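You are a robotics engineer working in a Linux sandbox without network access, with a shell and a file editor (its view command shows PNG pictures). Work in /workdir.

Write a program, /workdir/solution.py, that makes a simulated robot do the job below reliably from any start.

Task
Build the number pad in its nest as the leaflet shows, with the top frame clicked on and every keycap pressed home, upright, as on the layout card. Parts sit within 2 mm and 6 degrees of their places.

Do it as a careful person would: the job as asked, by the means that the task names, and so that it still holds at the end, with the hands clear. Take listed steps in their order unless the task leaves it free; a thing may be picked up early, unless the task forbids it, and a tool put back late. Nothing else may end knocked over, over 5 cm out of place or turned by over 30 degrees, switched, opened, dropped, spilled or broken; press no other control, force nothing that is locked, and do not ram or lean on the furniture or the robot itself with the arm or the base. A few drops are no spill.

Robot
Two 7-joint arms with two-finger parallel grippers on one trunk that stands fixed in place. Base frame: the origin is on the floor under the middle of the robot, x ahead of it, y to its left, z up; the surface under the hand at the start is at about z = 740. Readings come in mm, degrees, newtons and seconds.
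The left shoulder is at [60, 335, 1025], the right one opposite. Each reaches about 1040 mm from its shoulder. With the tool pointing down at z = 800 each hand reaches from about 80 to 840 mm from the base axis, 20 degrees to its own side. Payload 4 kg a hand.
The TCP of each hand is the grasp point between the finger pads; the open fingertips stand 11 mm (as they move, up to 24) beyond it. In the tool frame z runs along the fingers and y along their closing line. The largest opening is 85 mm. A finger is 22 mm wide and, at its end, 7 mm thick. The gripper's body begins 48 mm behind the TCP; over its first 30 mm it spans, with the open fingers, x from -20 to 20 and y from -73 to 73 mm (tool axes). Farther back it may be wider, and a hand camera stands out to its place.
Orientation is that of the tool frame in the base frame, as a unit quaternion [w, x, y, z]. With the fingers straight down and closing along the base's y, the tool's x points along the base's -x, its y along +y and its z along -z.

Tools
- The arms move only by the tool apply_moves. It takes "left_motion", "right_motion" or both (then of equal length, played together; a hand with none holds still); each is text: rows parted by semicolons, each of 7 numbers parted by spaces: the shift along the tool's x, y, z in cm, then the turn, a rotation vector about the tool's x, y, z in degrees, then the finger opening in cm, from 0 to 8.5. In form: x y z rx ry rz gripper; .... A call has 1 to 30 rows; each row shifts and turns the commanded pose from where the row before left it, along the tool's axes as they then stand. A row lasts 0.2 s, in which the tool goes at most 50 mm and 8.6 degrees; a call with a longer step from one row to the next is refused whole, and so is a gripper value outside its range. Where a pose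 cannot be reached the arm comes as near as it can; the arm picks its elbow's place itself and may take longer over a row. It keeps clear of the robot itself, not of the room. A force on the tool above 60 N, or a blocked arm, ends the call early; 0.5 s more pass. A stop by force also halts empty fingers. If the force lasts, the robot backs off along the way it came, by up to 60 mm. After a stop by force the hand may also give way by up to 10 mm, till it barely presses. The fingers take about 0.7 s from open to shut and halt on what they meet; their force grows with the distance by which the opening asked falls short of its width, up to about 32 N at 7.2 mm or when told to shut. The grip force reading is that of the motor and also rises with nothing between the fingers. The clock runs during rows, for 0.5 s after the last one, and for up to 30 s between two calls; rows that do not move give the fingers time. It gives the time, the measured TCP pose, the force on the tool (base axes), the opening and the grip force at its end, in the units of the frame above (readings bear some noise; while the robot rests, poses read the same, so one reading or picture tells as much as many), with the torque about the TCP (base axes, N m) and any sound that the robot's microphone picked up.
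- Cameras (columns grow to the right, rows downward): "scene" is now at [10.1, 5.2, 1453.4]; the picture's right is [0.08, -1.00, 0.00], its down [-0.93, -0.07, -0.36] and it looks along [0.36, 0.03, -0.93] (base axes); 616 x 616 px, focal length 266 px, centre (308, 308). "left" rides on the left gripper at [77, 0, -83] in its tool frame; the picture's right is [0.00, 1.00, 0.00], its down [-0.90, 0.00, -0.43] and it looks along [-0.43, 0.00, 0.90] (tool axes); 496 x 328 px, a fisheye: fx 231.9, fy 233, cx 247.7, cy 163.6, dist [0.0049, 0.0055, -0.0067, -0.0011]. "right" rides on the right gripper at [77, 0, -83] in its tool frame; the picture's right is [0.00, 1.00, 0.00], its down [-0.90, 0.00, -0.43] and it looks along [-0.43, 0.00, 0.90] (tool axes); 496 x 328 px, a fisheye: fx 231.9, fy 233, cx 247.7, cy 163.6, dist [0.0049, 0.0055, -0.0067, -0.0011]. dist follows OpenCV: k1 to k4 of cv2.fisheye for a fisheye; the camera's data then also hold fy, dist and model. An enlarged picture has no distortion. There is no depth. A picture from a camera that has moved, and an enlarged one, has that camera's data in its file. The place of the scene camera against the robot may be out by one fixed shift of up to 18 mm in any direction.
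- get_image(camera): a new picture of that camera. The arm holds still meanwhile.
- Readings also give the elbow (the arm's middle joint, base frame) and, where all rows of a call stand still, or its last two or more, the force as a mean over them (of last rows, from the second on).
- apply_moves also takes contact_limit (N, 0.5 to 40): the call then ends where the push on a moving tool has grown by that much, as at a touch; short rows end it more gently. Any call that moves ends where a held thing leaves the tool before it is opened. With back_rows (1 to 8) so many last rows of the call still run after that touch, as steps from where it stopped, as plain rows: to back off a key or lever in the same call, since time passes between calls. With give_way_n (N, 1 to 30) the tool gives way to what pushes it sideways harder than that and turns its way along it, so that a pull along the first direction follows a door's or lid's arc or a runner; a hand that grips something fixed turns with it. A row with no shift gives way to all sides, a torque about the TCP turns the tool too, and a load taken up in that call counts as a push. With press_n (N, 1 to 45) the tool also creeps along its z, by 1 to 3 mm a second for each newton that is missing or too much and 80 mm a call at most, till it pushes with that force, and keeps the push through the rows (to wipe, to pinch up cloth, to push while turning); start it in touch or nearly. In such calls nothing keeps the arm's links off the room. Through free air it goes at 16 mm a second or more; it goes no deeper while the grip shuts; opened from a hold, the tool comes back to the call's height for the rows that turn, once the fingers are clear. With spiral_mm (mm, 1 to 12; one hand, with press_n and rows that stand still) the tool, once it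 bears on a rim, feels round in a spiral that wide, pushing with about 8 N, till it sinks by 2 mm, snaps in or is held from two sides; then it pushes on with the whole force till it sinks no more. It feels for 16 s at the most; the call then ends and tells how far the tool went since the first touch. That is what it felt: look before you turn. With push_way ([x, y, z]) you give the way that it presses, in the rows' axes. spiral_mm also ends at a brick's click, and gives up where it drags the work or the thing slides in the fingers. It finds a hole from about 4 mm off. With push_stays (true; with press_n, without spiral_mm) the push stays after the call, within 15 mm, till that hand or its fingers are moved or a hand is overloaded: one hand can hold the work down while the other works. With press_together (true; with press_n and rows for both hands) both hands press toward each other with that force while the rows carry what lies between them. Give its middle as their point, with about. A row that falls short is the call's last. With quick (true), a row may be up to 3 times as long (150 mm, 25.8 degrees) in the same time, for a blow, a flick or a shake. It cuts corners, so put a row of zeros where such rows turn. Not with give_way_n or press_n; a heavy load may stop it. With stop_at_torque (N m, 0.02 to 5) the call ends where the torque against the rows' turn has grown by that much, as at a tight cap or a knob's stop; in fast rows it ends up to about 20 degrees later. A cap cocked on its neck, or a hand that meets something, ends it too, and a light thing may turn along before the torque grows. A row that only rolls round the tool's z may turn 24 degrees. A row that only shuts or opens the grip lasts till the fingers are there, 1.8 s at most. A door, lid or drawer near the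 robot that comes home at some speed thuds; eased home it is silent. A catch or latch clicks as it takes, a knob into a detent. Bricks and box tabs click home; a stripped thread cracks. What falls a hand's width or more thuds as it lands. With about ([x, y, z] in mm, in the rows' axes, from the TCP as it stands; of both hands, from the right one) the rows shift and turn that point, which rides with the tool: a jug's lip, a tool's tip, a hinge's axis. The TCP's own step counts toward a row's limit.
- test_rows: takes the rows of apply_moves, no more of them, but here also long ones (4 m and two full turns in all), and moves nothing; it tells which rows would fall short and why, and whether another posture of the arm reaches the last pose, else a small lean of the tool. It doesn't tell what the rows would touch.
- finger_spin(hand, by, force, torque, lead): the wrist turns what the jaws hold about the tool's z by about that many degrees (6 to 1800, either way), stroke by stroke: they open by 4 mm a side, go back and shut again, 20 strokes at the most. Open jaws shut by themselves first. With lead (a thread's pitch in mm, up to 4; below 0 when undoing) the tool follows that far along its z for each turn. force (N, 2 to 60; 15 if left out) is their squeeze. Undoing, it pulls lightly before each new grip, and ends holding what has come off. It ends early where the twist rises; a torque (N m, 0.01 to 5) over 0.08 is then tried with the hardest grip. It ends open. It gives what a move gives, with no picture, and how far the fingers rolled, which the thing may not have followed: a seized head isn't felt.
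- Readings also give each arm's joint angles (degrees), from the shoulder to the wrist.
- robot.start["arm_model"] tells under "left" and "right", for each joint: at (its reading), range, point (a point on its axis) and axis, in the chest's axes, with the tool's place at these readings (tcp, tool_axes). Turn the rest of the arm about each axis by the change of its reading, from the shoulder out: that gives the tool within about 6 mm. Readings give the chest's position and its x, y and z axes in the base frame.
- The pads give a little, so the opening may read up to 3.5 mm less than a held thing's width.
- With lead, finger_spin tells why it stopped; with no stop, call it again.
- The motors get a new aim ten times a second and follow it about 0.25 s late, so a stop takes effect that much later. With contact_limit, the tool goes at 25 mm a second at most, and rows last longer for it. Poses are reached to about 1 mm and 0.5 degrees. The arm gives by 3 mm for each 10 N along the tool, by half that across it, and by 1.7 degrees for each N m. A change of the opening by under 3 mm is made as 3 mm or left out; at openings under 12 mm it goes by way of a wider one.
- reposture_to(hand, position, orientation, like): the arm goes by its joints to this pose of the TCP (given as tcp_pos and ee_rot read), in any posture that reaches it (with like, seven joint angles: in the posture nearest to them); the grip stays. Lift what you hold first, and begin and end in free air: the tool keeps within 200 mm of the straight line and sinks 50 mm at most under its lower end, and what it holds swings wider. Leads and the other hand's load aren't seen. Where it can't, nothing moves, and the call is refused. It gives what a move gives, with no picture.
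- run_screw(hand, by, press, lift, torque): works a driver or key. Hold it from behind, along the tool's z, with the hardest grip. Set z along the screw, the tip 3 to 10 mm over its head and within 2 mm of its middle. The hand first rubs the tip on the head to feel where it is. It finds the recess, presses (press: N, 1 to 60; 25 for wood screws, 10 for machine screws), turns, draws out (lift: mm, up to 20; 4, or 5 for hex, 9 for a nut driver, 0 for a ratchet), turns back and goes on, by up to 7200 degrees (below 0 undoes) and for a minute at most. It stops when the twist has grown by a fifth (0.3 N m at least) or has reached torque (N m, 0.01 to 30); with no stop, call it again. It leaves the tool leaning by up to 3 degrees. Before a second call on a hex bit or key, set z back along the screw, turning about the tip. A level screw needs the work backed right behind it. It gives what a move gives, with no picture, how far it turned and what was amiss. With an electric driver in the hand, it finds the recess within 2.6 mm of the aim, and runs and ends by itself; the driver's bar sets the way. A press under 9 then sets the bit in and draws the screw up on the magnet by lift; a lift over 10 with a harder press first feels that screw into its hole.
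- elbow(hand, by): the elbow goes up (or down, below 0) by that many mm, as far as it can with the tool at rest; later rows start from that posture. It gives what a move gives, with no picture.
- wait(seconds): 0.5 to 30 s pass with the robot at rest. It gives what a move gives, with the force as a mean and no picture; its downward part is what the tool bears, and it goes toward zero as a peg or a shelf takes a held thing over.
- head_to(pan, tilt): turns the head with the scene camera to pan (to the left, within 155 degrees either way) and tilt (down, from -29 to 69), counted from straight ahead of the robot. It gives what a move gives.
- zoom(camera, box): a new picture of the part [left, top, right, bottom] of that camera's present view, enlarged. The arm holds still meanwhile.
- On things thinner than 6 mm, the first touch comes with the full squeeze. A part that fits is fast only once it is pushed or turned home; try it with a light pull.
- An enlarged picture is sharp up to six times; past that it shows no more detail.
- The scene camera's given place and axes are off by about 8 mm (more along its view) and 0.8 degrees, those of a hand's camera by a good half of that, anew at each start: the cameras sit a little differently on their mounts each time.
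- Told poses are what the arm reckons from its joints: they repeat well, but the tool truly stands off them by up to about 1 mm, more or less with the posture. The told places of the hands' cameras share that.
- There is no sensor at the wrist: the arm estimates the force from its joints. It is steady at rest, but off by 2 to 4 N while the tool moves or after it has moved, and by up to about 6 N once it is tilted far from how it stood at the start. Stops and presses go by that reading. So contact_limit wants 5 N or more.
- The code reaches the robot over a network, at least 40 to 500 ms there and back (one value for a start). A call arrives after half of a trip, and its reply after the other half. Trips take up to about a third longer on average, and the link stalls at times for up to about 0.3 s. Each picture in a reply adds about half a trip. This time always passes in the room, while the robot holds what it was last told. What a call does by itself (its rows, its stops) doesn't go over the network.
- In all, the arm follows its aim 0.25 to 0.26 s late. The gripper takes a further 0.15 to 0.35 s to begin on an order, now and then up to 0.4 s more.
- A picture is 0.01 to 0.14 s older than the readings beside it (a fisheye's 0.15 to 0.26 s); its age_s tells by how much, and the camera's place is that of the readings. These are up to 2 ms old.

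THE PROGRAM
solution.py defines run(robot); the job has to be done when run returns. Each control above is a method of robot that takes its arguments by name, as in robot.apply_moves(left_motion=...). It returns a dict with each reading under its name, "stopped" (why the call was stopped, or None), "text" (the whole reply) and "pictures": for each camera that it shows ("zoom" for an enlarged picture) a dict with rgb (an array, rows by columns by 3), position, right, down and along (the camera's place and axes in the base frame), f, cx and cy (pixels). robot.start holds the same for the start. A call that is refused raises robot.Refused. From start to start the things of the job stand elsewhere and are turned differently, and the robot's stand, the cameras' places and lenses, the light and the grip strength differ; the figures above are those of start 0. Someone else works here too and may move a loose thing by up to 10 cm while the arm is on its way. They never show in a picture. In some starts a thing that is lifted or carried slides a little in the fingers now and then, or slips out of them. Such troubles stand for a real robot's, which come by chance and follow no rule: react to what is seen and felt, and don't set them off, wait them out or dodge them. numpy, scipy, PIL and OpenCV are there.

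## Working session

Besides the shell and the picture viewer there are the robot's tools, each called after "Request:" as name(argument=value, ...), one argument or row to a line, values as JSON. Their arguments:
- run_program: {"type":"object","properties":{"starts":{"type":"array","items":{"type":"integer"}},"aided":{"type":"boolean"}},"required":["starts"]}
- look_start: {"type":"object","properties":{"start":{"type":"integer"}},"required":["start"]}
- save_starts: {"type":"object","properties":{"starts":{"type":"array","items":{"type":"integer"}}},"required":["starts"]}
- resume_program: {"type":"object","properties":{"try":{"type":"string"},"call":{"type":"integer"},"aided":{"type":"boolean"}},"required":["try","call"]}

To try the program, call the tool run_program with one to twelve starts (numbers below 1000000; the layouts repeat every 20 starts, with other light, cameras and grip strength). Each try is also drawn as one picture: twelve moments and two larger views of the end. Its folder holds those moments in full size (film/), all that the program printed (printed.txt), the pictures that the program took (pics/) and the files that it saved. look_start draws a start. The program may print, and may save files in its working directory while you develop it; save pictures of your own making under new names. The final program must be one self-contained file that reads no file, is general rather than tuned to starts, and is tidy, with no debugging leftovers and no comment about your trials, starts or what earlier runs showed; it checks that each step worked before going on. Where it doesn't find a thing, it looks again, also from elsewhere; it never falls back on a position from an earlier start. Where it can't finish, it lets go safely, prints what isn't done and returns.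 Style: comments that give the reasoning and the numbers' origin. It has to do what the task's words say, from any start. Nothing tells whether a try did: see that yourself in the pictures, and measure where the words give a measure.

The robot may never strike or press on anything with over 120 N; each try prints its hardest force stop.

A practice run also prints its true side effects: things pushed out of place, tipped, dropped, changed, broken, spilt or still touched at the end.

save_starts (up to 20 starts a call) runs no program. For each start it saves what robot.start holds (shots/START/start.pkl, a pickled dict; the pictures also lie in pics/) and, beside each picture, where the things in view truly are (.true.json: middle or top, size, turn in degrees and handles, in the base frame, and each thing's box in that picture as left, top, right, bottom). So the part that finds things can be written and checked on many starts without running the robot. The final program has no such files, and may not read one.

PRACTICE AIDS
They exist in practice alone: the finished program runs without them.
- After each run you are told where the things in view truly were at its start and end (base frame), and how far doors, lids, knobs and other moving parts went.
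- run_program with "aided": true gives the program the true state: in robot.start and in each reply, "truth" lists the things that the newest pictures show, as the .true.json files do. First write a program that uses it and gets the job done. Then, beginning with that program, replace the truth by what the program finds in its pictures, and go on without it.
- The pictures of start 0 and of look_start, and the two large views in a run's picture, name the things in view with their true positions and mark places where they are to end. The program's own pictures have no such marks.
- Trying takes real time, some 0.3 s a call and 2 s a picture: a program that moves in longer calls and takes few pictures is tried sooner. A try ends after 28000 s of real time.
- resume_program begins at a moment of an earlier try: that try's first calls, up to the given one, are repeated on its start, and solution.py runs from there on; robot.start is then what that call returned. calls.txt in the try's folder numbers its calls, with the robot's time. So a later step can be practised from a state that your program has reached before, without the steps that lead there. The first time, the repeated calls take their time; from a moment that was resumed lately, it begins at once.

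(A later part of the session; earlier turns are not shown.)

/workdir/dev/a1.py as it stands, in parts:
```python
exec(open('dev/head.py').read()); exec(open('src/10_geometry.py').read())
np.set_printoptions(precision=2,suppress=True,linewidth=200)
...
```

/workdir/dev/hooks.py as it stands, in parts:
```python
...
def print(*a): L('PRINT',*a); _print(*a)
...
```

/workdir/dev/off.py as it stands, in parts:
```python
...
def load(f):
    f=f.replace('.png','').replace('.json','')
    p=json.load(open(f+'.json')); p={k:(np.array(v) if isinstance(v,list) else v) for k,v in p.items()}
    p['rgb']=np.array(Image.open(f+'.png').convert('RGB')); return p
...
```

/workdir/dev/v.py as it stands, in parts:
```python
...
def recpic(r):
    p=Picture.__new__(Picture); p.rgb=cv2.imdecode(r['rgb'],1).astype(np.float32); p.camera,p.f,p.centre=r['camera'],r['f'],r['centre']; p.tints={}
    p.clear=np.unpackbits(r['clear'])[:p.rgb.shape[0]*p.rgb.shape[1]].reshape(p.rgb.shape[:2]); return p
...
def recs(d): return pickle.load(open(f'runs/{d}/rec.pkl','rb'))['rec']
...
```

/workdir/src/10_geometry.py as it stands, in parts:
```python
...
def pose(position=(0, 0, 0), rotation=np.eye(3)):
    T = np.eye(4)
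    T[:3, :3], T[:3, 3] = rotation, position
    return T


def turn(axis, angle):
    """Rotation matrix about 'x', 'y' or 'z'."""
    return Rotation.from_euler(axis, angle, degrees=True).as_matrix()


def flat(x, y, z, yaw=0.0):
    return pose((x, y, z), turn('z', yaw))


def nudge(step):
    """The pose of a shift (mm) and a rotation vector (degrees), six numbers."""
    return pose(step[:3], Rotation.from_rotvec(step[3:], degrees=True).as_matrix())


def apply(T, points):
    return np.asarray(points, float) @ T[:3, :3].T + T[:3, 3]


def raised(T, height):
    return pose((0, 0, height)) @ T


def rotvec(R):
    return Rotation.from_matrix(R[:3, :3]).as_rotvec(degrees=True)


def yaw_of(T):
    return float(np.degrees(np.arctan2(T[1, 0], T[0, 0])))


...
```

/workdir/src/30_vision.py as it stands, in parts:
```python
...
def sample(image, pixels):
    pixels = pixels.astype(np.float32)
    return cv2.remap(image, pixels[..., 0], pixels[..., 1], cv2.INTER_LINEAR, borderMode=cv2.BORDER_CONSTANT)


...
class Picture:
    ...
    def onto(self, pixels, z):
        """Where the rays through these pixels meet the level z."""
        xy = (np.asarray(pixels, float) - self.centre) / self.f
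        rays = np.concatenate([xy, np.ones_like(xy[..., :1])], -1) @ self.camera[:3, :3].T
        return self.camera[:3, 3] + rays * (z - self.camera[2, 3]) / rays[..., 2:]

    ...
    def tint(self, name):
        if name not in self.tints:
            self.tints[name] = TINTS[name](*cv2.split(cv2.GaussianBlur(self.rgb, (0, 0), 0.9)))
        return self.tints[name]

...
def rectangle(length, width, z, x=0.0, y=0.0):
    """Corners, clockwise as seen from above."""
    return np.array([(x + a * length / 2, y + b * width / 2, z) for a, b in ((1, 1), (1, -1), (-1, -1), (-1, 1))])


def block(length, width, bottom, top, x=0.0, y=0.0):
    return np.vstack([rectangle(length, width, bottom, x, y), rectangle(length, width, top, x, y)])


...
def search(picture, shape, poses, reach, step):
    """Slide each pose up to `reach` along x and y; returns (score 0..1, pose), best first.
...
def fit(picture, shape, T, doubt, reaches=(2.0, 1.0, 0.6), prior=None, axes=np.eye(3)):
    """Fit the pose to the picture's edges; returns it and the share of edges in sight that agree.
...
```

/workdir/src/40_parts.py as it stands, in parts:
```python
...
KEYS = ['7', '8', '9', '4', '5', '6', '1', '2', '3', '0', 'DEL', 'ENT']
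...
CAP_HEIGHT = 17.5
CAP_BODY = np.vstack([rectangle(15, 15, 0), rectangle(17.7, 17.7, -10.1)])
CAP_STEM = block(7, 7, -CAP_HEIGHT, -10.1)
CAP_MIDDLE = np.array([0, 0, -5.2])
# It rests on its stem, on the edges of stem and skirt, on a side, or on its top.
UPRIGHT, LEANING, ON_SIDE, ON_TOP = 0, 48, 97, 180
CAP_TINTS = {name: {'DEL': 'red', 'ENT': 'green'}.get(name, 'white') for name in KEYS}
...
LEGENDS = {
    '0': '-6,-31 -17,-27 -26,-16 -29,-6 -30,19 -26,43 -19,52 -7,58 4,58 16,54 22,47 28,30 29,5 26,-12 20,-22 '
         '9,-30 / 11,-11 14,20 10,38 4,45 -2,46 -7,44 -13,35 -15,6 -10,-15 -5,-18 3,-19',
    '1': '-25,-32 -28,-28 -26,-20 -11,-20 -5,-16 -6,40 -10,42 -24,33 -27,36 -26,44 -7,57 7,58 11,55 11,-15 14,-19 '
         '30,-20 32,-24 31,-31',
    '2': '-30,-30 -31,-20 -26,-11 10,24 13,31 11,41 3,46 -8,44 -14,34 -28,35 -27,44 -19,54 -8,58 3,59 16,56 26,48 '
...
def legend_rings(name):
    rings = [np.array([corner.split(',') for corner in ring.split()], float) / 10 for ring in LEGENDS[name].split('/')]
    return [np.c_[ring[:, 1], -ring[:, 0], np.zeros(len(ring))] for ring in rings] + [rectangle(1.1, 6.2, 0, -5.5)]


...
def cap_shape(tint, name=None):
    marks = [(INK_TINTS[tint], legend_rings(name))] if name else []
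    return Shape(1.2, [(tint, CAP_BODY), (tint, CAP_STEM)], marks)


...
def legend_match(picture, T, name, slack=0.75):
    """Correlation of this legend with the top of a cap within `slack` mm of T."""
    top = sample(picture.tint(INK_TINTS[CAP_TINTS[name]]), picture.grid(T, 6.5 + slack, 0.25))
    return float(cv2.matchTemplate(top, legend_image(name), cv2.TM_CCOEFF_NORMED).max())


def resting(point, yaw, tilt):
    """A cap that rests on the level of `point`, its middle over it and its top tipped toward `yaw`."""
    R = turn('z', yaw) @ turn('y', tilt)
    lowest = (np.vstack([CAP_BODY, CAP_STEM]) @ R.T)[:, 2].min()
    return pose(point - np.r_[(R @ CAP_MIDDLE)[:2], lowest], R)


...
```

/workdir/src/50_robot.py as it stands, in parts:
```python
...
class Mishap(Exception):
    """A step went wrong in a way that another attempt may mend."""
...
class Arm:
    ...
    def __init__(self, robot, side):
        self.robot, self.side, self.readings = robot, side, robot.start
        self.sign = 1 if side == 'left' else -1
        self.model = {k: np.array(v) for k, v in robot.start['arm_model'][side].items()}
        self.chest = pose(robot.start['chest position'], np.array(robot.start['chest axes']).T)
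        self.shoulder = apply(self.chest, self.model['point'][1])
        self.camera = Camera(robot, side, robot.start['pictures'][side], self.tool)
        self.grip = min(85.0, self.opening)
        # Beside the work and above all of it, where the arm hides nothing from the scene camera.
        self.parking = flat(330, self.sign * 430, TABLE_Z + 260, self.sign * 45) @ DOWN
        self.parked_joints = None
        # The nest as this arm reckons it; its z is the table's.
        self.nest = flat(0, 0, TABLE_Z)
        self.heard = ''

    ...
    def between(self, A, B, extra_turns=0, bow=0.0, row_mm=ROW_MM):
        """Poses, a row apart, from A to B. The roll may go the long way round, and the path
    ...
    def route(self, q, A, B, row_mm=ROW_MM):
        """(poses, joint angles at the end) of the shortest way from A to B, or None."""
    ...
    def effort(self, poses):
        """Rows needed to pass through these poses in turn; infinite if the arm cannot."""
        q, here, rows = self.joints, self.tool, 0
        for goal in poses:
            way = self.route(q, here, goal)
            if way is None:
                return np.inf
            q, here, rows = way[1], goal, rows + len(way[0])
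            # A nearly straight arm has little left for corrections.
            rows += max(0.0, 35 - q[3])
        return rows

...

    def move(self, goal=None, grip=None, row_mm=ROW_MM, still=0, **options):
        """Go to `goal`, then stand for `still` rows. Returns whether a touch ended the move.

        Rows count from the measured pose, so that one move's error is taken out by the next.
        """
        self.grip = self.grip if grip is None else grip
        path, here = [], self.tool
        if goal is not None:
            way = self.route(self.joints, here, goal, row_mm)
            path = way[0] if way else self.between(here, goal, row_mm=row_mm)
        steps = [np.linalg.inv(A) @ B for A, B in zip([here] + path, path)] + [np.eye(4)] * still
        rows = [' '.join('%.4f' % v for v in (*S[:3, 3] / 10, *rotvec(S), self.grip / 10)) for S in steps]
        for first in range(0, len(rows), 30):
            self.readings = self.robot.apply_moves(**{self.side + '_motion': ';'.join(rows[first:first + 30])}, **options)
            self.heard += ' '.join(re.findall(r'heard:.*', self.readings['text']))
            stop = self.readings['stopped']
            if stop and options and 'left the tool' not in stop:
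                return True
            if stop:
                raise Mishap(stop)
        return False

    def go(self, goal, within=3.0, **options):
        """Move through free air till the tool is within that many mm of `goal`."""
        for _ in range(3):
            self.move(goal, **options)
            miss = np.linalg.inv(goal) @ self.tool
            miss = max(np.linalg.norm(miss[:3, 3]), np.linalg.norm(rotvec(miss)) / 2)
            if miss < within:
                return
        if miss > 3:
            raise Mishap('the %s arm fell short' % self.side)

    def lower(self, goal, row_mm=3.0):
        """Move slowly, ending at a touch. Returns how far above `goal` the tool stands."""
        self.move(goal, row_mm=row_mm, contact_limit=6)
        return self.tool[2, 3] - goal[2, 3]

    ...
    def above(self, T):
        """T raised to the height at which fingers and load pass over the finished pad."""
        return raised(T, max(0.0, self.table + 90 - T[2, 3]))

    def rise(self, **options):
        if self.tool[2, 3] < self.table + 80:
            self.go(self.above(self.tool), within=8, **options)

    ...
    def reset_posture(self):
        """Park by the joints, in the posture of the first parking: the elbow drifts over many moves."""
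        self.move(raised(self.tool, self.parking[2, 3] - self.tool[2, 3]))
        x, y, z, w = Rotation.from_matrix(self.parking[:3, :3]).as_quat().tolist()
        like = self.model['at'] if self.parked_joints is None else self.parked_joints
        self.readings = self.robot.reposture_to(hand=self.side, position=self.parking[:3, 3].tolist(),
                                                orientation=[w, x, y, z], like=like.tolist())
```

```bash
cd /workdir; for f in dev/hooks.py dev/v.py dev/o.py dev/lg.sh dev/slips.py dev/a11.py; do echo "#### $f"; cat $f; done; ls runs; nproc
```

```text
#### dev/hooks.py


# ---- development only
import pickle, traceback, time as _time
_log=open('log.txt','w'); _rec=[]; _state={'t':0}
def L(*a): _log.write('%6.1f '%_state['t']+' '.join(str(x) for x in a)+'\n'); _log.flush()
np.set_printoptions(precision=2,suppress=True,linewidth=200)
def _six(T): return np.r_[T[:3,3],rotvec(T)]
def _who(n=2):
    import sys; f=sys._getframe(n); names=[]
    while f and len(names)<3:
        if f.f_code.co_name not in('w','<listcomp>','<genexpr>','attempt','build','run'): names.append(f.f_code.co_name)
        f=f.f_back
    return '<'.join(names)
_print=print
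def print(*a): L('PRINT',*a); _print(*a)
def _hook():
    global fit, caps_in, search
    mv=Arm.move
    def w(self,goal=None,grip=None,**k):
        who=_who(); h=len(self.heard)
        try: return mv(self,goal,grip,**k)
        finally:
            _state['t']=self.readings['t']; T=self.tool
            L(' ',self.side[0],who,T[:3,3],'yaw %.0f'%yaw_of(T@DOWN),'' if goal is None else 'err %s'%(T-goal)[:3,3],'open %.1f'%self.opening,'F',np.array(self.readings[self.side+'_contact_force']).round(),'q',self.joints.round().astype(int),self.readings['stopped'] or '',self.heard[h:])
    Arm.move=w
    lk=Camera.look
    def w(self,point,radius,carrier=np.eye(4)):
        p=lk(self,point,radius,carrier); p.n=len(_rec); _rec.append(dict(n=p.n,who=_who(),cam=self.name,rgb=cv2.imencode('.png',p.rgb.astype(np.uint8))[1],camera=p.camera,f=p.f,centre=p.centre,tool=carrier,point=point,fits=[],t=_state['t'],pic=p,done=list(_state['job'].done),nest=[a.nest for a in _state['job'].arms])); L('PIC',p.n,self.name,_who()); return p
    Camera.look=w
    ft=fit
    def w(picture,shape,T,doubt,reaches=(2.0,1.0,.6),prior=None,axes=np.eye(3)):
        R,a=ft(picture,shape,T,doubt,reaches,prior,axes); who=_who()
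        if not who.startswith('identify'):
            P=T if prior is None else prior
            L('FIT',who.split('<')[0],'%.2f'%a,_six(R),'d',np.r_[(R-P)[:3,3]@axes,rotvec(R[:3,:3]@P[:3,:3].T)@axes]); _rec[picture.n]['fits'].append((shape.spacing,shape.solids,shape.marks,R,P,a))
        return R,a
    fit=w
    ci=caps_in
    def w(picture,centre,*a,**k):
        r=ci(picture,centre,*a,**k); L('CAPS z%.0f'%centre[2],'; '.join('%s %s %d %.2f %s'%(c.name,c.tint[0],c.tilt,c.score,np.r_[c.middle[:2],c.level].round(1)) for c in r))
        for c in r: s=cap_shape(c.tint,c.name); _rec[picture.n]['fits'].append((s.spacing,s.solids,s.marks,c.pose,c.pose,c.score))
        return r
    caps_in=w
    for nm in('lay','fit_key','in_hole','press','calibrate'):
        def mk(f,nm):
            def w(self,*a,**k):
                if nm in('lay','fit_key'): L('==',nm,getattr(a[0],'name',a[0]))
                r=f(self,*a,**k); L('RET',nm,r,_six(a[0].camera.error) if nm=='calibrate' else ''); return r
            return w
        setattr(Job,nm,mk(getattr(Job,nm),nm))
    ini=Job.__init__
    def w(self,robot): ini(self,robot); _state['job']=self
    Job.__init__=w
_hook(); _run=run
def run(robot):
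    t0=_time.process_time()
    try: _run(robot)
    except Exception: print(traceback.format_exc()[-900:])
    finally:
        for r in _rec: r['clear']=np.packbits(r.pop('pic').clear)
        j=_state['job']; L('cpu',_time.process_time()-t0)
        pickle.dump(dict(rec=_rec,mat=j.mat and (j.mat.area,j.mat.room),nest=j.nest),open('rec.pkl','wb'))
#### dev/v.py
# python3 dev/v.py RUNDIR cols size n1 n2 ... (n or 'who:substr'); -c crops on the first fit
exec(open('dev/o.py').read())
def recpic(r):
    p=Picture.__new__(Picture); p.rgb=cv2.imdecode(r['rgb'],1).astype(np.float32); p.camera,p.f,p.centre=r['camera'],r['f'],r['centre']; p.tints={}
    p.clear=np.unpackbits(r['clear'])[:p.rgb.shape[0]*p.rgb.shape[1]].reshape(p.rgb.shape[:2]); return p
def recshape(f):
    s=Shape.__new__(Shape); s.spacing,s.solids,s.marks=f[:3]; return s
def recs(d): return pickle.load(open(f'runs/{d}/rec.pkl','rb'))['rec']
if __name__=='__main__' and len(sys.argv)>3 and sys.argv[0].endswith('v.py'):
    args=sys.argv[3:]; ims=[]; raw='-r' in args; crop=[float(a[2:]) for a in args if a.startswith('-c')]
    for a in args:
        if a.startswith('-'): continue
        if '_start' in a: R=recs(a); d=a; continue
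        for r in ([R[int(a)]] if a.isdigit() else [r for r in R if r['who'].startswith(a)]):
            p=recpic(r)
            if raw: p.clear[:]=1
            im=overlay(p,[] if raw else [(recshape(f),f[3]) for f in r['fits']],(np.array(r['point'],float),crop[0]) if crop else None,int(sys.argv[2]))
            cv2.putText(im,f"{d[9:]}:{r['n']} {r['who'][:14]}",(2,12),0,.45,(255,255,0)); ims.append(im)
    sheet(ims,int(sys.argv[1]))
#### dev/o.py
import glob,sys,time,json
from PIL import Image
for _f in ['dev/head.py']+sorted(glob.glob('src/*.py')): exec(open(_f).read())
np.set_printoptions(precision=2,suppress=True,linewidth=200)
S10=(10,15,16,18,19,8,5,1)
def data(s): return pickle.load(open(f'runs/010_start{s}/data.pkl','rb'))
def overlay(p,items,crop=None,size=None):
    k=3; im=cv2.resize(p.rgb.astype(np.uint8),None,fx=k,fy=k,interpolation=cv2.INTER_CUBIC)
    im[cv2.resize(p.clear,None,fx=k,fy=k)==0]//=2
    for shape,T in items:
        for tint,pts,px,n in shape.edges(p,T):
            for q,nn in zip(px,n):
                a=(q+.5)*k-.5; cv2.circle(im,tuple(np.round(a).astype(int).tolist()),2,(255,255,0),-1); cv2.line(im,tuple(np.round(a).astype(int).tolist()),tuple(np.round(a+nn*6).astype(int).tolist()),(255,0,255),1)
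    if crop is not None:
        c=((p.project(crop[0])+.5)*k).astype(int); h=int(crop[1]*p.scale(crop[0])*k); im=cv2.getRectSubPix(im,(2*h,2*h),tuple(map(float,c)))
    return im if size is None else cv2.resize(im,(size,size),interpolation=cv2.INTER_AREA)
def sheet(ims,cols,out='pics/a.png'):
    ims=list(ims)
    while len(ims)%cols: ims.append(ims[0]*0)
    Image.fromarray(np.vstack([np.hstack(ims[i:i+cols]) for i in range(0,len(ims),cols)]).astype(np.uint8)).save(out)
def six(T): return np.r_[T[:3,3],rotvec(T)]
from scipy.optimize import least_squares, minimize
PL=Shape(4,[('red',block(139.2,119.2,0,8))])
def solve_cam(views,table):
    corners=rectangle(140,120,8)
    def miss(x):
        N=flat(*(views[0][1][:2,3]+x[6:8]),table,yaw_of(views[0][1])+x[8])
        return np.r_[np.ravel([apply(tool@nudge(x[:6])@np.linalg.inv(tool)@seen,corners)-apply(N,corners) for tool,seen in views])/0.7, x[:6]/[5,5,5,.5,.5,.5]]
    r=least_squares(miss,np.zeros(9)); x=r.x
    return nudge(x[:6]),flat(*(views[0][1][:2,3]+x[6:8]),table,yaw_of(views[0][1])+x[8]),x,r.fun[:-6]*.7
def calib(d):
    out={}
    for h in('left','right'):
        views=[]
        for sh in d['shots']:
            if sh['tag']=='nest' and sh['cam']==h:
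                p=Picture(sh['pic']); c=sh['truth']['bottom case']['centre']
                best=[]
                for dz in(-8,0,8):
                    sc,T=search(p,PL,[flat(c[0],c[1],740+dz,a) for a in(-3,0,3)],20,1.5)[0]; best.append((sc,T))
                T=max(best,key=lambda b:b[0])[1]
                T,q=fit(p,PL,T,[10,10,10,3,3,3],(5,2,1,.6)); views.append((sh['tool'],T))
        out[h]=solve_cam(views,740)
    return out
def pic(sh,cal):
    if sh['cam']=='scene': return Picture(sh['pic'])
    return Picture(sh['pic'],sh['tool']@cal[sh['cam']][0]@np.linalg.inv(sh['tool']))
def cost(p,shape,T,reach=.8):
    m,n=match_edges(p,shape,T,reach); sc=p.scale(T[:3,3])
    e=((p.project(apply(T,m[:,:3]))-m[:,3:5])*m[:,5:]).sum(1)/sc
    return (np.sum(e**2/(e**2+.3**2))+(n-len(m)))/max(n,1)
#### dev/lg.sh
#!/bin/bash
# lg.sh RUN t0 t1 : compact log
awk -v a=$2 -v b=$3 '$1>=a && $1<=b' runs/$1/log.txt | grep -v ' PIC ' | sed -E 's/q \[[^]]*\]//; s/; the commanded.*//; s/\[ +/[/g; s/ +/ /g; s/([0-9])\. /\1 /g; s/<[a-z_]*<[a-z_]*//' | cut -c1-170
#### dev/slips.py
import sys,re,glob
for d in sorted(glob.glob('runs/%s*/'%sys.argv[1])):
    L=open(d+'log.txt').read().splitlines(); out=[]
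    for i,l in enumerate(L):
        if 'set_grip<pick_cap' in l:
            o=float(re.search(r'open (\S+)',l)[1]); z=float(re.search(r'\[([^]]*)\]',l)[1].split()[2])
            cap=[x for x in L[:i] if 'CAPS' in x][-1]; tilt=cap.split()[5]; res='ok'
            for m in L[i+1:]:
                if 'left the tool' in m and 'PRINT' not in m: res='SLIP@%s z%s'%(m.split()[2].split('<')[-1][:6],re.search(r'\[([^]]*)\]',m)[1].split()[2][:3]); break
                if 'PRINT' in m: res='X'; break
                if 'set_grip<' in m: break
            out.append('%s/%.1f/%.1f %s'%(tilt,z,o,res))
    print(d,'; '.join(out))
#### dev/a11.py
exec(open('dev/v.py').read().split("if __name__")[0])
for d in sys.argv[1:]:
    out=[]
    for r in recs(d):
        if r['who'].startswith('in_hole'):
            p=recpic(r); N=r['nest'][r['cam']=='right']; name=KEYS[len(r['done'])-3]; seat=N@pose((*HOLES[name],KEY_TOP+1)); t=CAP_TINTS[name]
            sh=cap_shape(t,name); T=search(p,sh,[seat],2,.3)[0][1]; T,a=fit(p,sh,T,[9,9,9,1,1,5],(.8,.5))
            for k in KEYS[:KEYS.index(name)+1]: p.hide(apply(N@pose((*HOLES[k],KEY_TOP)),np.vstack([CAP_BODY,CAP_STEM])*[1.15,1.15,1]))
            N2,b=fit(p,PAD,N,[1.5,1.5,.7,.15,.15,.4]); s2=N2@pose((*HOLES[name],KEY_TOP))
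            out.append(np.r_[(T-s2)[:3,3]@r['tool'][:3,:3],a,b,(N2-N)[2,3],legend_match(recpic(r),seat,name,1.5)])
    out=np.array(out); print(d,len(out),out.mean(0),out.std(0),out.min(0)[3:])
002_start0
003_start0
004_start0
005_start0
006_start0
007_start0
007_start20
008_start0
008_start11
008_start3
008_start6
009_start0
009_start20
009_start3
009_start7
010_start1
010_start10
010_start15
010_start16
010_start18
010_start19
010_start5
010_start8
011_start0
011_start3
011_start6
011_start7
2
```

```bash
cd /workdir; sed -i "s/r\['who'\].startswith(a)/a in r['who']/" dev/v.py; sed -i "s/r\['who'\].startswith('in_hole')/'in_hole' in r['who']/" dev/a11.py; python3 dev/a11.py 011_start0 011_start3 011_start6 011_start7; python3 dev/v.py 4 330 011_start7 in_hole
```

```text
011_start0 11 [ 0.64  0.03 -2.22  0.95  0.84 -0.05  0.96] [0.74 0.17 1.12 0.04 0.09 0.7  0.01] [ 0.89  0.68 -1.33  0.95]
011_start3 12 [ 0.31  0.05 -1.75  0.97  0.81  0.2   0.95] [0.74 0.28 1.09 0.04 0.12 0.8  0.01] [ 0.89  0.59 -1.47  0.94]/workdir/dev/a11.py:11: RuntimeWarning: Mean of empty slice.
  out=np.array(out); print(d,len(out),out.mean(0),out.std(0),out.min(0)[3:])
numpy/_core/_methods.py:144: RuntimeWarning: invalid value encountered in scalar divide
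  ret = ret.dtype.type(ret / rcount)
numpy/_core/_methods.py:222: RuntimeWarning: Degrees of freedom <= 0 for slice
  ret = _var(a, axis=axis, dtype=dtype, out=out, ddof=ddof,
numpy/_core/_methods.py:180: RuntimeWarning: invalid value encountered in divide
  arrmean = um.true_divide(arrmean, div, out=arrmean,
numpy/_core/_methods.py:214: RuntimeWarning: invalid value encountered in scalar divide
  ret = ret.dtype.type(ret / rcount)
Traceback (most recent call last):
  File "/workdir/dev/a11.py", line 11, in <module>
    out=np.array(out); print(d,len(out),out.mean(0),out.std(0),out.min(0)[3:])
                                                               ~~~~~~~^^^
ValueError: zero-size array to reduction operation minimum which has no identity
```

View /workdir/pics/a.png

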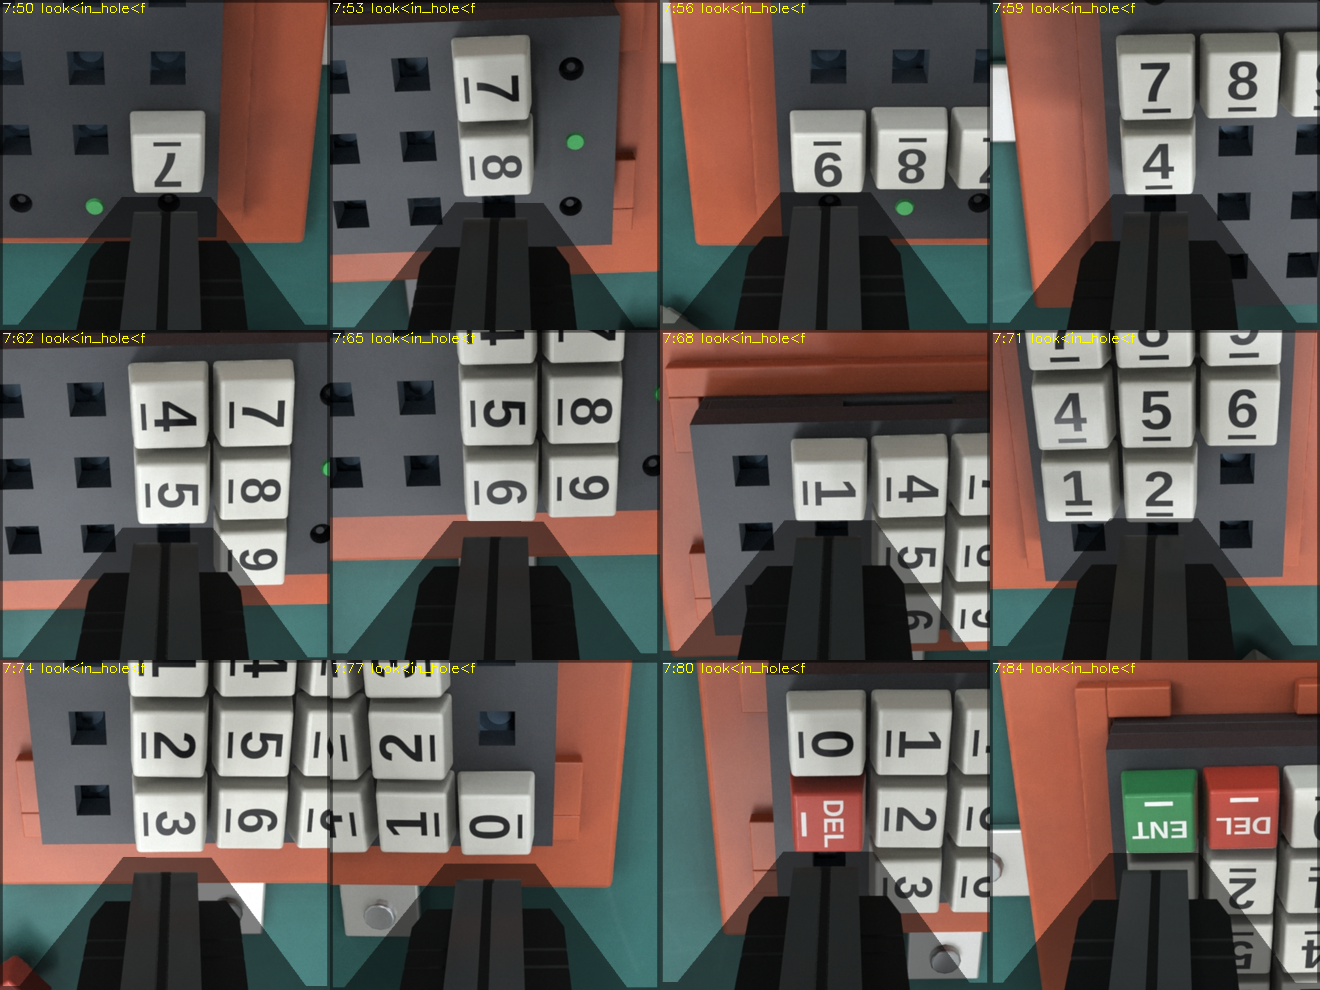

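```bash
cd /workdir; cat dev/a10.py; python3 - <<'E'
import json,glob
f=sorted(glob.glob('shots/0/pics/*scene*.true.json'))[0]
d=json.load(open(f))
for t in (d if isinstance(d,list) else d.get('things',d)): print(str(t)[:230])
E
cat runs/011_start7/log.txt | grep -c . ; grep -h 'lower<' runs/011_start*/log.txt | grep -i -c 'touch\|contact'; grep -h 'lower<insert' runs/011_start[37]/log.txt | sed -E 's/q \[[^]]*\]//; s/ +/ /g' | cut -c1-140 | head -12
```

```text
exec(open('dev/v.py').read().split("if __name__")[0])
for d in ('011_start0','011_start3','011_start6','011_start7'):
    out=[]
    for r in recs(d):
        if r['who'].startswith('look<view_cap') or r['who'].startswith('view_cap'):
            p=recpic(r); table=r['nest'][r['cam']=='right'][2,3]
            for c in caps_in(p,np.r_[r['point'][:2],table],20,0)[:1]:
                if c.name:
                    a=fit(p,cap_shape(c.tint),c.pose,[9,9,9,0,0,5],(1,.6))[0]; b=fit(p,cap_shape(c.tint,c.name),c.pose,[9,9,9,0,0,5],(.8,.5))[0]
                    e=fit(p,Shape(.8,marks=[(INK_TINTS[c.tint],legend_rings(c.name))]),c.pose,[9,9,9,0,0,5],(.8,.5))[0]
                    out.append([(x-c.pose)[2,3] for x in(a,b,e)]+[c.score])
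    out=np.array(out); print(d,len(out),out.mean(0),out.std(0),out[:,3].min())
{'name': 'green membrane', 'centre': [378.0, 255.0, 757.0], 'size': [57.0, 94.0, 1.0], 'yaw': -73.0, 'tilt': 0, 'foot_top_z': [757.0, 758.0], 'box': [230, 255, 252, 285]}
{'name': 'blue dome sheet', 'centre': [404.0, 170.0, 759.0], 'size': [57.0, 94.0, 4.0], 'yaw': -73.0, 'tilt': 0, 'foot_top_z': [757.0, 761.0], 'box': [258, 250, 281, 280]}
{'name': 'top frame', 'centre': [353.0, 339.0, 761.0], 'size': [63.0, 100.0, 9.0], 'yaw': -73.0, 'tilt': 0, 'foot_top_z': [757.0, 766.0], 'box': [199, 258, 224, 292]}
{'name': 'seven keycap', 'centre': [306.0, -148.0, 749.0], 'size': [18.0, 18.0, 18.0], 'yaw': -71.0, 'tilt': 0, 'foot_top_z': [740.0, 757.0], 'box': [370, 299, 377, 307]}
{'name': 'eight keycap', 'centre': [347.0, -63.0, 749.0], 'size': [18.0, 18.0, 18.0], 'yaw': 72.0, 'tilt': 0, 'foot_top_z': [740.0, 757.0], 'box': [341, 284, 348, 292]}
{'name': 'nine keycap', 'centre': [508.0, 66.0, 749.0], 'size': [18.0, 18.0, 18.0], 'yaw': 140.0, 'tilt': 0, 'foot_top_z': [740.0, 757.0], 'box': [303, 236, 310, 244]}
{'name': 'four keycap', 'centre': [277.0, -225.0, 749.0], 'size': [18.0, 18.0, 18.0], 'yaw': -160.0, 'tilt': 0, 'foot_top_z': [740.0, 757.0], 'box': [396, 311, 405, 318]}
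{'name': 'five keycap', 'centre': [299.0, -2.0, 749.0], 'size': [18.0, 18.0, 18.0], 'yaw': 108.0, 'tilt': 0, 'foot_top_z': [740.0, 757.0], 'box': [320, 298, 327, 305]}
{'name': 'six keycap', 'centre': [508.0, -313.0, 749.0], 'size': [18.0, 18.0, 18.0], 'yaw': 91.0, 'tilt': 0, 'foot_top_z': [740.0, 757.0], 'box': [422, 245, 429, 252]}
{'name': 'one keycap', 'centre': [553.0, -93.0, 749.0], 'size': [18.0, 18.0, 18.0], 'yaw': 171.0, 'tilt': 0, 'foot_top_z': [740.0, 757.0], 'box': [353, 228, 359, 235]}
{'name': 'two keycap', 'centre': [540.0, -145.0, 749.0], 'size': [18.0, 18.0, 18.0], 'yaw': 114.0, 'tilt': 0, 'foot_top_z': [740.0, 757.0], 'box': [369, 233, 376, 240]}
{'name': 'three keycap', 'centre': [500.0, -171.0, 749.0], 'size': [18.0, 18.0, 18.0], 'yaw': 121.0, 'tilt': 0, 'foot_top_z': [740.0, 757.0], 'box': [377, 244, 385, 251]}
{'name': 'zero keycap', 'centre': [497.0, 111.0, 749.0], 'size': [18.0, 18.0, 18.0], 'yaw': -83.0, 'tilt': 0, 'foot_top_z': [740.0, 757.0], 'box': [290, 238, 295, 245]}
{'name': 'delete keycap', 'centre': [326.0, -353.0, 749.0], 'size': [18.0, 18.0, 18.0], 'yaw': -156.0, 'tilt': 0, 'foot_top_z': [740.0, 757.0], 'box': [440, 299, 449, 306]}
{'name': 'enter keycap', 'centre': [285.0, -352.0, 749.0], 'size': [18.0, 18.0, 18.0], 'yaw': -146.0, 'tilt': 0, 'foot_top_z': [740.0, 757.0], 'box': [441, 311, 450, 320]}
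{'name': 'keycap carrier', 'centre': [410.0, -190.0, 745.0], 'size': [156.0, 120.0, 11.0], 'yaw': -90.0, 'tilt': 0, 'foot_top_z': [740.0, 751.0], 'box': [361, 254, 414, 294]}
606
0
 427.4 l lower<insert<fit_key [530.6 -5.5 805.9] yaw -90 err [0.53 0.07 0.48] open 15.7 F [ 2. -0. 2.] 
 465.8 r lower<insert<fit_key [530.2 -24. 805.1] yaw 1 err [-0.26 0.36 -0.74] open 15.7 F [ 0. -1. 0.] 
 497.8 l lower<insert<fit_key [530.1 -42.8 805.8] yaw 90 err [-0.35 0.06 0.44] open 15.9 F [2. 0. 2.] 
 525.4 l lower<insert<fit_key [512.8 -5.5 806.5] yaw 1 err [-0.23 -0.2 0.64] open 15.7 F [ 1. -0. 3.] 
 930.5 l lower<insert<fit_key [511.7 -23.4 806. ] yaw -90 err [-0.08 -0.82 0.36] open 15.7 F [ 1. -0. 2.] 
 962.2 l lower<insert<fit_key [511.8 -43.3 805.1] yaw 90 err [0.02 0.35 0.01] open 15.9 F [-0. -0. 1.] 
 993.8 l lower<insert<fit_key [492.6 -5.2 805.3] yaw -90 err [ 0.07 -0.02 0.06] open 15.9 F [ 1. -1. 1.] 
1106.1 r lower<insert<fit_key [492.5 -23.9 804.8] yaw -0 err [-0.33 0.37 -0.32] open 15.7 F [-3. 1. 2.] 
1438.3 l lower<insert<fit_key [492.7 -44.8 805.1] yaw -90 err [ 0.14 -0.16 -0.03] open 15.7 F [0. 1. 0.] 
1468.6 l lower<insert<fit_key [473.4 -5.1 805.6] yaw 90 err [-0.33 0.31 0.6 ] open 15.9 F [-0. -2. 0.] 
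1496.2 l lower<insert<fit_key [473.8 -25.1 805.1] yaw -1 err [-0.38 -0.55 0.25] open 15.9 F [ 1. -0. 1.] 
1523.2 l lower<insert<fit_key [473.5 -44.2 804.9] yaw 90 err [-0.26 0.13 -0.5 ] open 16.5 F [0. 1. 1.] 
```

```bash
cd /workdir; python3 dev/v.py 2 600 -r 011_start6 map_table; python3 -c "
exec(open('dev/v.py').read().split('if __name__')[0])
R=recs('011_start6'); print([(r['cam'],recpic(r).rgb.shape) for r in R[:3]])"
```

```text
[('scene', (616, 616, 3)), ('right', (496, 496, 3)), ('right', (496, 496, 3))]
```

View /workdir/pics/a.png

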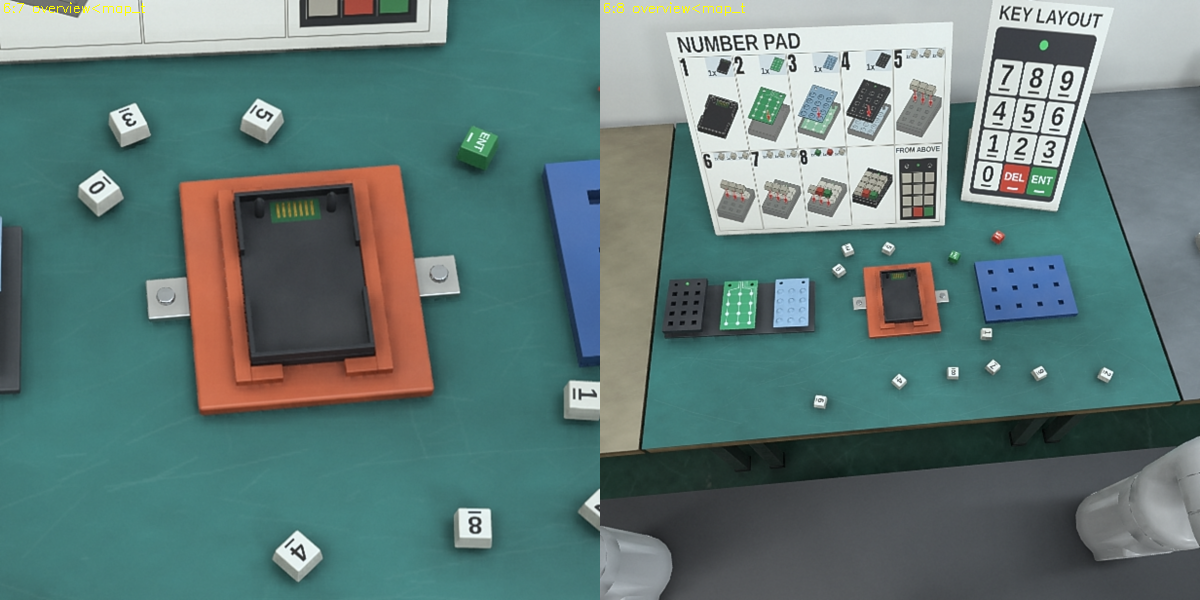

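```bash
cd /workdir; cp -r src dev/src_011; python3 - <<'E'
import re
def sub(path, old, new):
    s=open(path).read(); assert s.count(old)==1,(path,old,s.count(old)); open(path,'w').write(s.replace(old,new))

# geometry
sub('src/10_geometry.py','''def yaw_of(T):''','''def step_of(T):
    """The six numbers that `nudge` makes this pose from."""
    return np.r_[T[:3, 3], rotvec(T)]


def yaw_of(T):''')

# parts
p='src/40_parts.py'
sub(p,"np.vstack([rectangle(15, 15, 0), rectangle(17.7, 17.7, -10.1)])\nCAP_STEM = block(7, 7, -CAP_HEIGHT, -10.1)\n",
 "np.vstack([rectangle(15.15, 15.15, 0), rectangle(17.85, 17.85, -10.1)])\nCAP_STEM = block(7, 7, -CAP_HEIGHT, -10.1)\nCAP_CORNERS = np.vstack([CAP_BODY, CAP_STEM])\n")
s=open(p).read()
s=s[:s.index('def resting(')]+'''def resting(point, R):
    """A cap, turned by R, that rests on the level of `point` with its middle over it."""
    return pose(point - np.r_[(R @ CAP_MIDDLE)[:2], (CAP_CORNERS @ R.T)[:, 2].min()], R)


class Cap(namedtuple('Cap', 'name tint tilt pose score')):
    """A loose keycap as seen. Only an upright one has a name, and its pose then reads upright."""

    @property
    def middle(self):
        return apply(self.pose, CAP_MIDDLE)

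    @property
    def level(self):
        return apply(self.pose, CAP_CORNERS)[:, 2].min()

    def distance(self, point):
        return float(np.linalg.norm(self.middle[:2] - point[:2]))

    def rivals(self, other):
        """Whether the two are accounts of one cap."""
        return self.distance(other.middle) < 14 or self.name is not None and self.name == other.name


def blobs(picture, centre, radius, tint):
    """Pixels of the cap-sized patches of this tint within `radius` of `centre`."""
    grid = picture.grid(raised(pose(centre), 12), radius, 1.0)
    clear = sample(picture.clear, grid)
    # A cap stands out from its surroundings, which the median gives.
    plan = np.clip(sample(picture.tint(tint), grid) + (0 if tint == 'white' else 128), 0, 255).astype(np.uint8)
    excess = cv2.GaussianBlur(np.clip(cv2.subtract(plan, cv2.medianBlur(plan, 51)), 0, 60.0) * clear, (0, 0), 5)
    return grid[(excess == cv2.dilate(excess, np.ones((15, 15)))) & (excess > 12) & (cv2.erode(clear, np.ones((7, 7))) > 0)]


def identify_cap(picture, tint, pixel, level, level_doubt):
    """Accounts of the blob at this pixel as a cap in each of its resting poses.

    A score of 0.9 is a perfect outline; a clear legend adds up to 0.3 more.
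    """
    shape = cap_shape(tint)
    for tilt in (UPRIGHT, LEANING, ON_SIDE, ON_TOP):
        point = picture.onto(pixel, level + (9 if tilt > LEANING else 13)) * [1, 1, 0] + [0, 0, level]
        yaws = range(0, 360 if tilt in (LEANING, ON_SIDE) else 90, 9)
        score, T = search(picture, shape, [resting(point, turn('z', yaw) @ turn('y', tilt)) for yaw in yaws], 6, 0.6)[0]
        if score < 0.3:
            continue
        T, agreement = fit(picture, shape, T, [2, 2, level_doubt, 0, 0, 6], (1.5, 0.8, 0.6))
        name, sight = None, picture.camera[:3, 3] - T[:3, 3]
        if T[:3, 2] @ sight > 0.45 * np.linalg.norm(sight):
            # The top faces the camera, so a legend has to show on it.
            match, key, quarter = max((legend_match(picture, T @ flat(0, 0, 0, quarter), key), key, quarter)
                                      for key in KEYS if CAP_TINTS[key] == tint for quarter in (0, 90, 180, 270))
            score += 2 * (match - 0.7)
            if tilt == UPRIGHT and match > 0.7:
                name = key
                T = fit(picture, cap_shape(tint, name), T @ flat(0, 0, 0, quarter), [2, 2, level_doubt, 0, 0, 6], (0.6,))[0]
        yield Cap(name, tint, tilt, T, (score + agreement) / 2)


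def distinct(caps):
    """Of several accounts of one cap, keep the best."""
    kept = []
    for cap in sorted(caps, key=lambda cap: -cap.score):
        if not any(cap.rivals(other) for other in kept):
            kept.append(cap)
    return kept
'''
s=s.replace("float) / 10 for ring in LEGENDS","float) / 9.95 for ring in LEGENDS")
open(p,'w').write(s)

# robot
p='src/50_robot.py'
sub(p,"        self.grip = min(85.0, self.opening)\n","        self.aim, self.grip = self.tool, min(85.0, self.opening)      # as last commanded\n")
sub(p,'''            # A nearly straight arm has little left for corrections.
            rows += max(0.0, 35 - q[3])
''','''            # A nearly straight arm has little left for corrections, and far over the
            # middle it comes near the other arm.
            rows += max(0.0, 35 - q[3]) + max(0.0, -self.sign * goal[1, 3] - 130) / 3
''')
s=open(p).read()
a,b=s.index("    def move(self"),s.index("    def lower(self")
s=s[:a]+'''    def move(self, goal=None, grip=None, row_mm=ROW_MM, still=0, **options):
        """Go to `goal`, then stand for `still` rows. Returns whether a touch ended the move."""
        self.grip = self.grip if grip is None else grip
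        path = []
        if goal is not None:
            way = self.route(self.joints, self.aim, goal, row_mm)
            path = way[0] if way else self.between(self.aim, goal, row_mm=row_mm)
        steps = [step_of(np.linalg.inv(A) @ B) for A, B in zip([self.aim] + path, path)] + [np.zeros(6)] * still
        rows = [' '.join('%.4f' % v for v in (*step[:3] / 10, *step[3:], self.grip / 10)) for step in steps]
        for first in range(0, len(rows), 30):
            self.readings = self.robot.apply_moves(**{self.side + '_motion': ';'.join(rows[first:first + 30])}, **options)
            self.heard += ' '.join(re.findall(r'heard:.*', self.readings['text']))
            if stop := self.readings['stopped']:
                break
        # Rows count from the commanded pose, which isn't told. Each move misses it by some 0.4 mm
        # at random, so only a share of a miss is put down to it; a stop or a press resets it.
        aim = self.aim if goal is None else goal
        miss = step_of(np.linalg.inv(aim) @ self.tool)
        if stop or 'press_n' in options or np.abs(miss).max() > 2:
            self.aim = self.tool
        elif goal is not None:
            self.aim = goal @ nudge(0.3 * miss)
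        if stop and (not options or 'left the tool' in stop):
            raise Mishap(stop)
        return bool(stop)

    def go(self, goal, **options):
        """Move through free air and make sure that the tool arrives."""
        for _ in range(3):
            self.move(goal, **options)
            if np.abs(step_of(np.linalg.inv(goal) @ self.tool)).max() < 2.5:
                return
        raise Mishap('the %s arm fell short' % self.side)

'''+s[b:]
s=s.replace("self.go(self.above(self.tool), within=8, **options)","self.move(self.above(self.aim), **options)")
s=s.replace("orientation=[w, x, y, z], like=like.tolist())\n","orientation=[w, x, y, z], like=like.tolist())\n        self.aim = self.tool\n")
open(p,'w').write(s)
E
grep -h -o "stopped.*\|the held thing[^;]*\|[a-z ]*touch[^;]*;" runs/011_start*/log.txt | sort | uniq -c | sort -rn | head; grep -h 'calibrate' runs/011_start7/log.txt | sed -E 's/q \[[^]]*\]//; s/ +/ /g' | cut -c1-260 | sed -n 8,16p
```

```text
      8 stopped in row 3 (right hand): the held thing left the tool; the commanded pose is now the measured one 
      8 stopped in row 3 (right hand): the held thing left the tool; the commanded pose is now the measured one
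      5 stopped in row 3 (left hand): the held thing left the tool; the commanded pose is now the measured one 
      5 stopped in row 3 (left hand): the held thing left the tool; the commanded pose is now the measured one
      3 stopped in row 4 (right hand): the held thing left the tool; the commanded pose is now the measured one 
      3 stopped in row 4 (right hand): the held thing left the tool; the commanded pose is now the measured one
      3 stopped in row 12 (left hand): the force on the tool changed by as much as was asked; the commanded pose now lies on the row's line, as far along as the tool got 
      3 stopped in row 11 (right hand): the force on the tool changed by as much as was asked; the commanded pose now lies on the row's line, as far along as the tool got 
      2 stopped in row 1 (left hand): the held thing left the tool; the commanded pose is now the measured one 
      2 stopped in row 1 (left hand): the held thing left the tool; the commanded pose is now the measured one
 17.1 PIC 3 right look<calibrate<<module>
 17.1 FIT calibrate 0.94 [510.17 -25.43 740.46 -0.17 0.12 0.23] d [ 0.22 0.67 0.46 -0.17 0.12 0.03]
 20.9 r go<calibrate<<module> [510.5 -25.9 802.9] yaw -90 err [ 0.38 -0.03 -0.8 ] open 0.0 F [ 1. -1. 1.] 
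 24.2 r calibrate<<module><_run_code [510.7 -25.8 778.2] yaw -90 err [ 0.58 0.07 24.5 ] open 0.0 F [0. 0. 3.] stopped in row 12 (right hand): the force on the tool changed by as much as was asked; the commanded pose now lies on the row's line, as far along as 
 25.5 r go<rise<calibrate [509.8 -26.6 829.6] yaw -90 err [-0.9 -0.8 0.1] open 0.0 F [ 1. -0. -1.] 
 25.5 RET calibrate True [ 1.97 2.96 4.06 -0.04 0.55 -0.04]
 29.0 r park<use<calibrate [ 329.7 -430.2 999.3] yaw -45 err [-0.3 -0.2 -0.7] open 0.0 F [-1. 1. -1.] 
 32.6 l go<travel<calibrate [524.2 -26.4 857.9] yaw 0 err [-0.92 -0.53 -2.1 ] open 85.2 F [ 2. -0. 3.] 
 32.6 PIC 4 left look<calibrate<<module>
```

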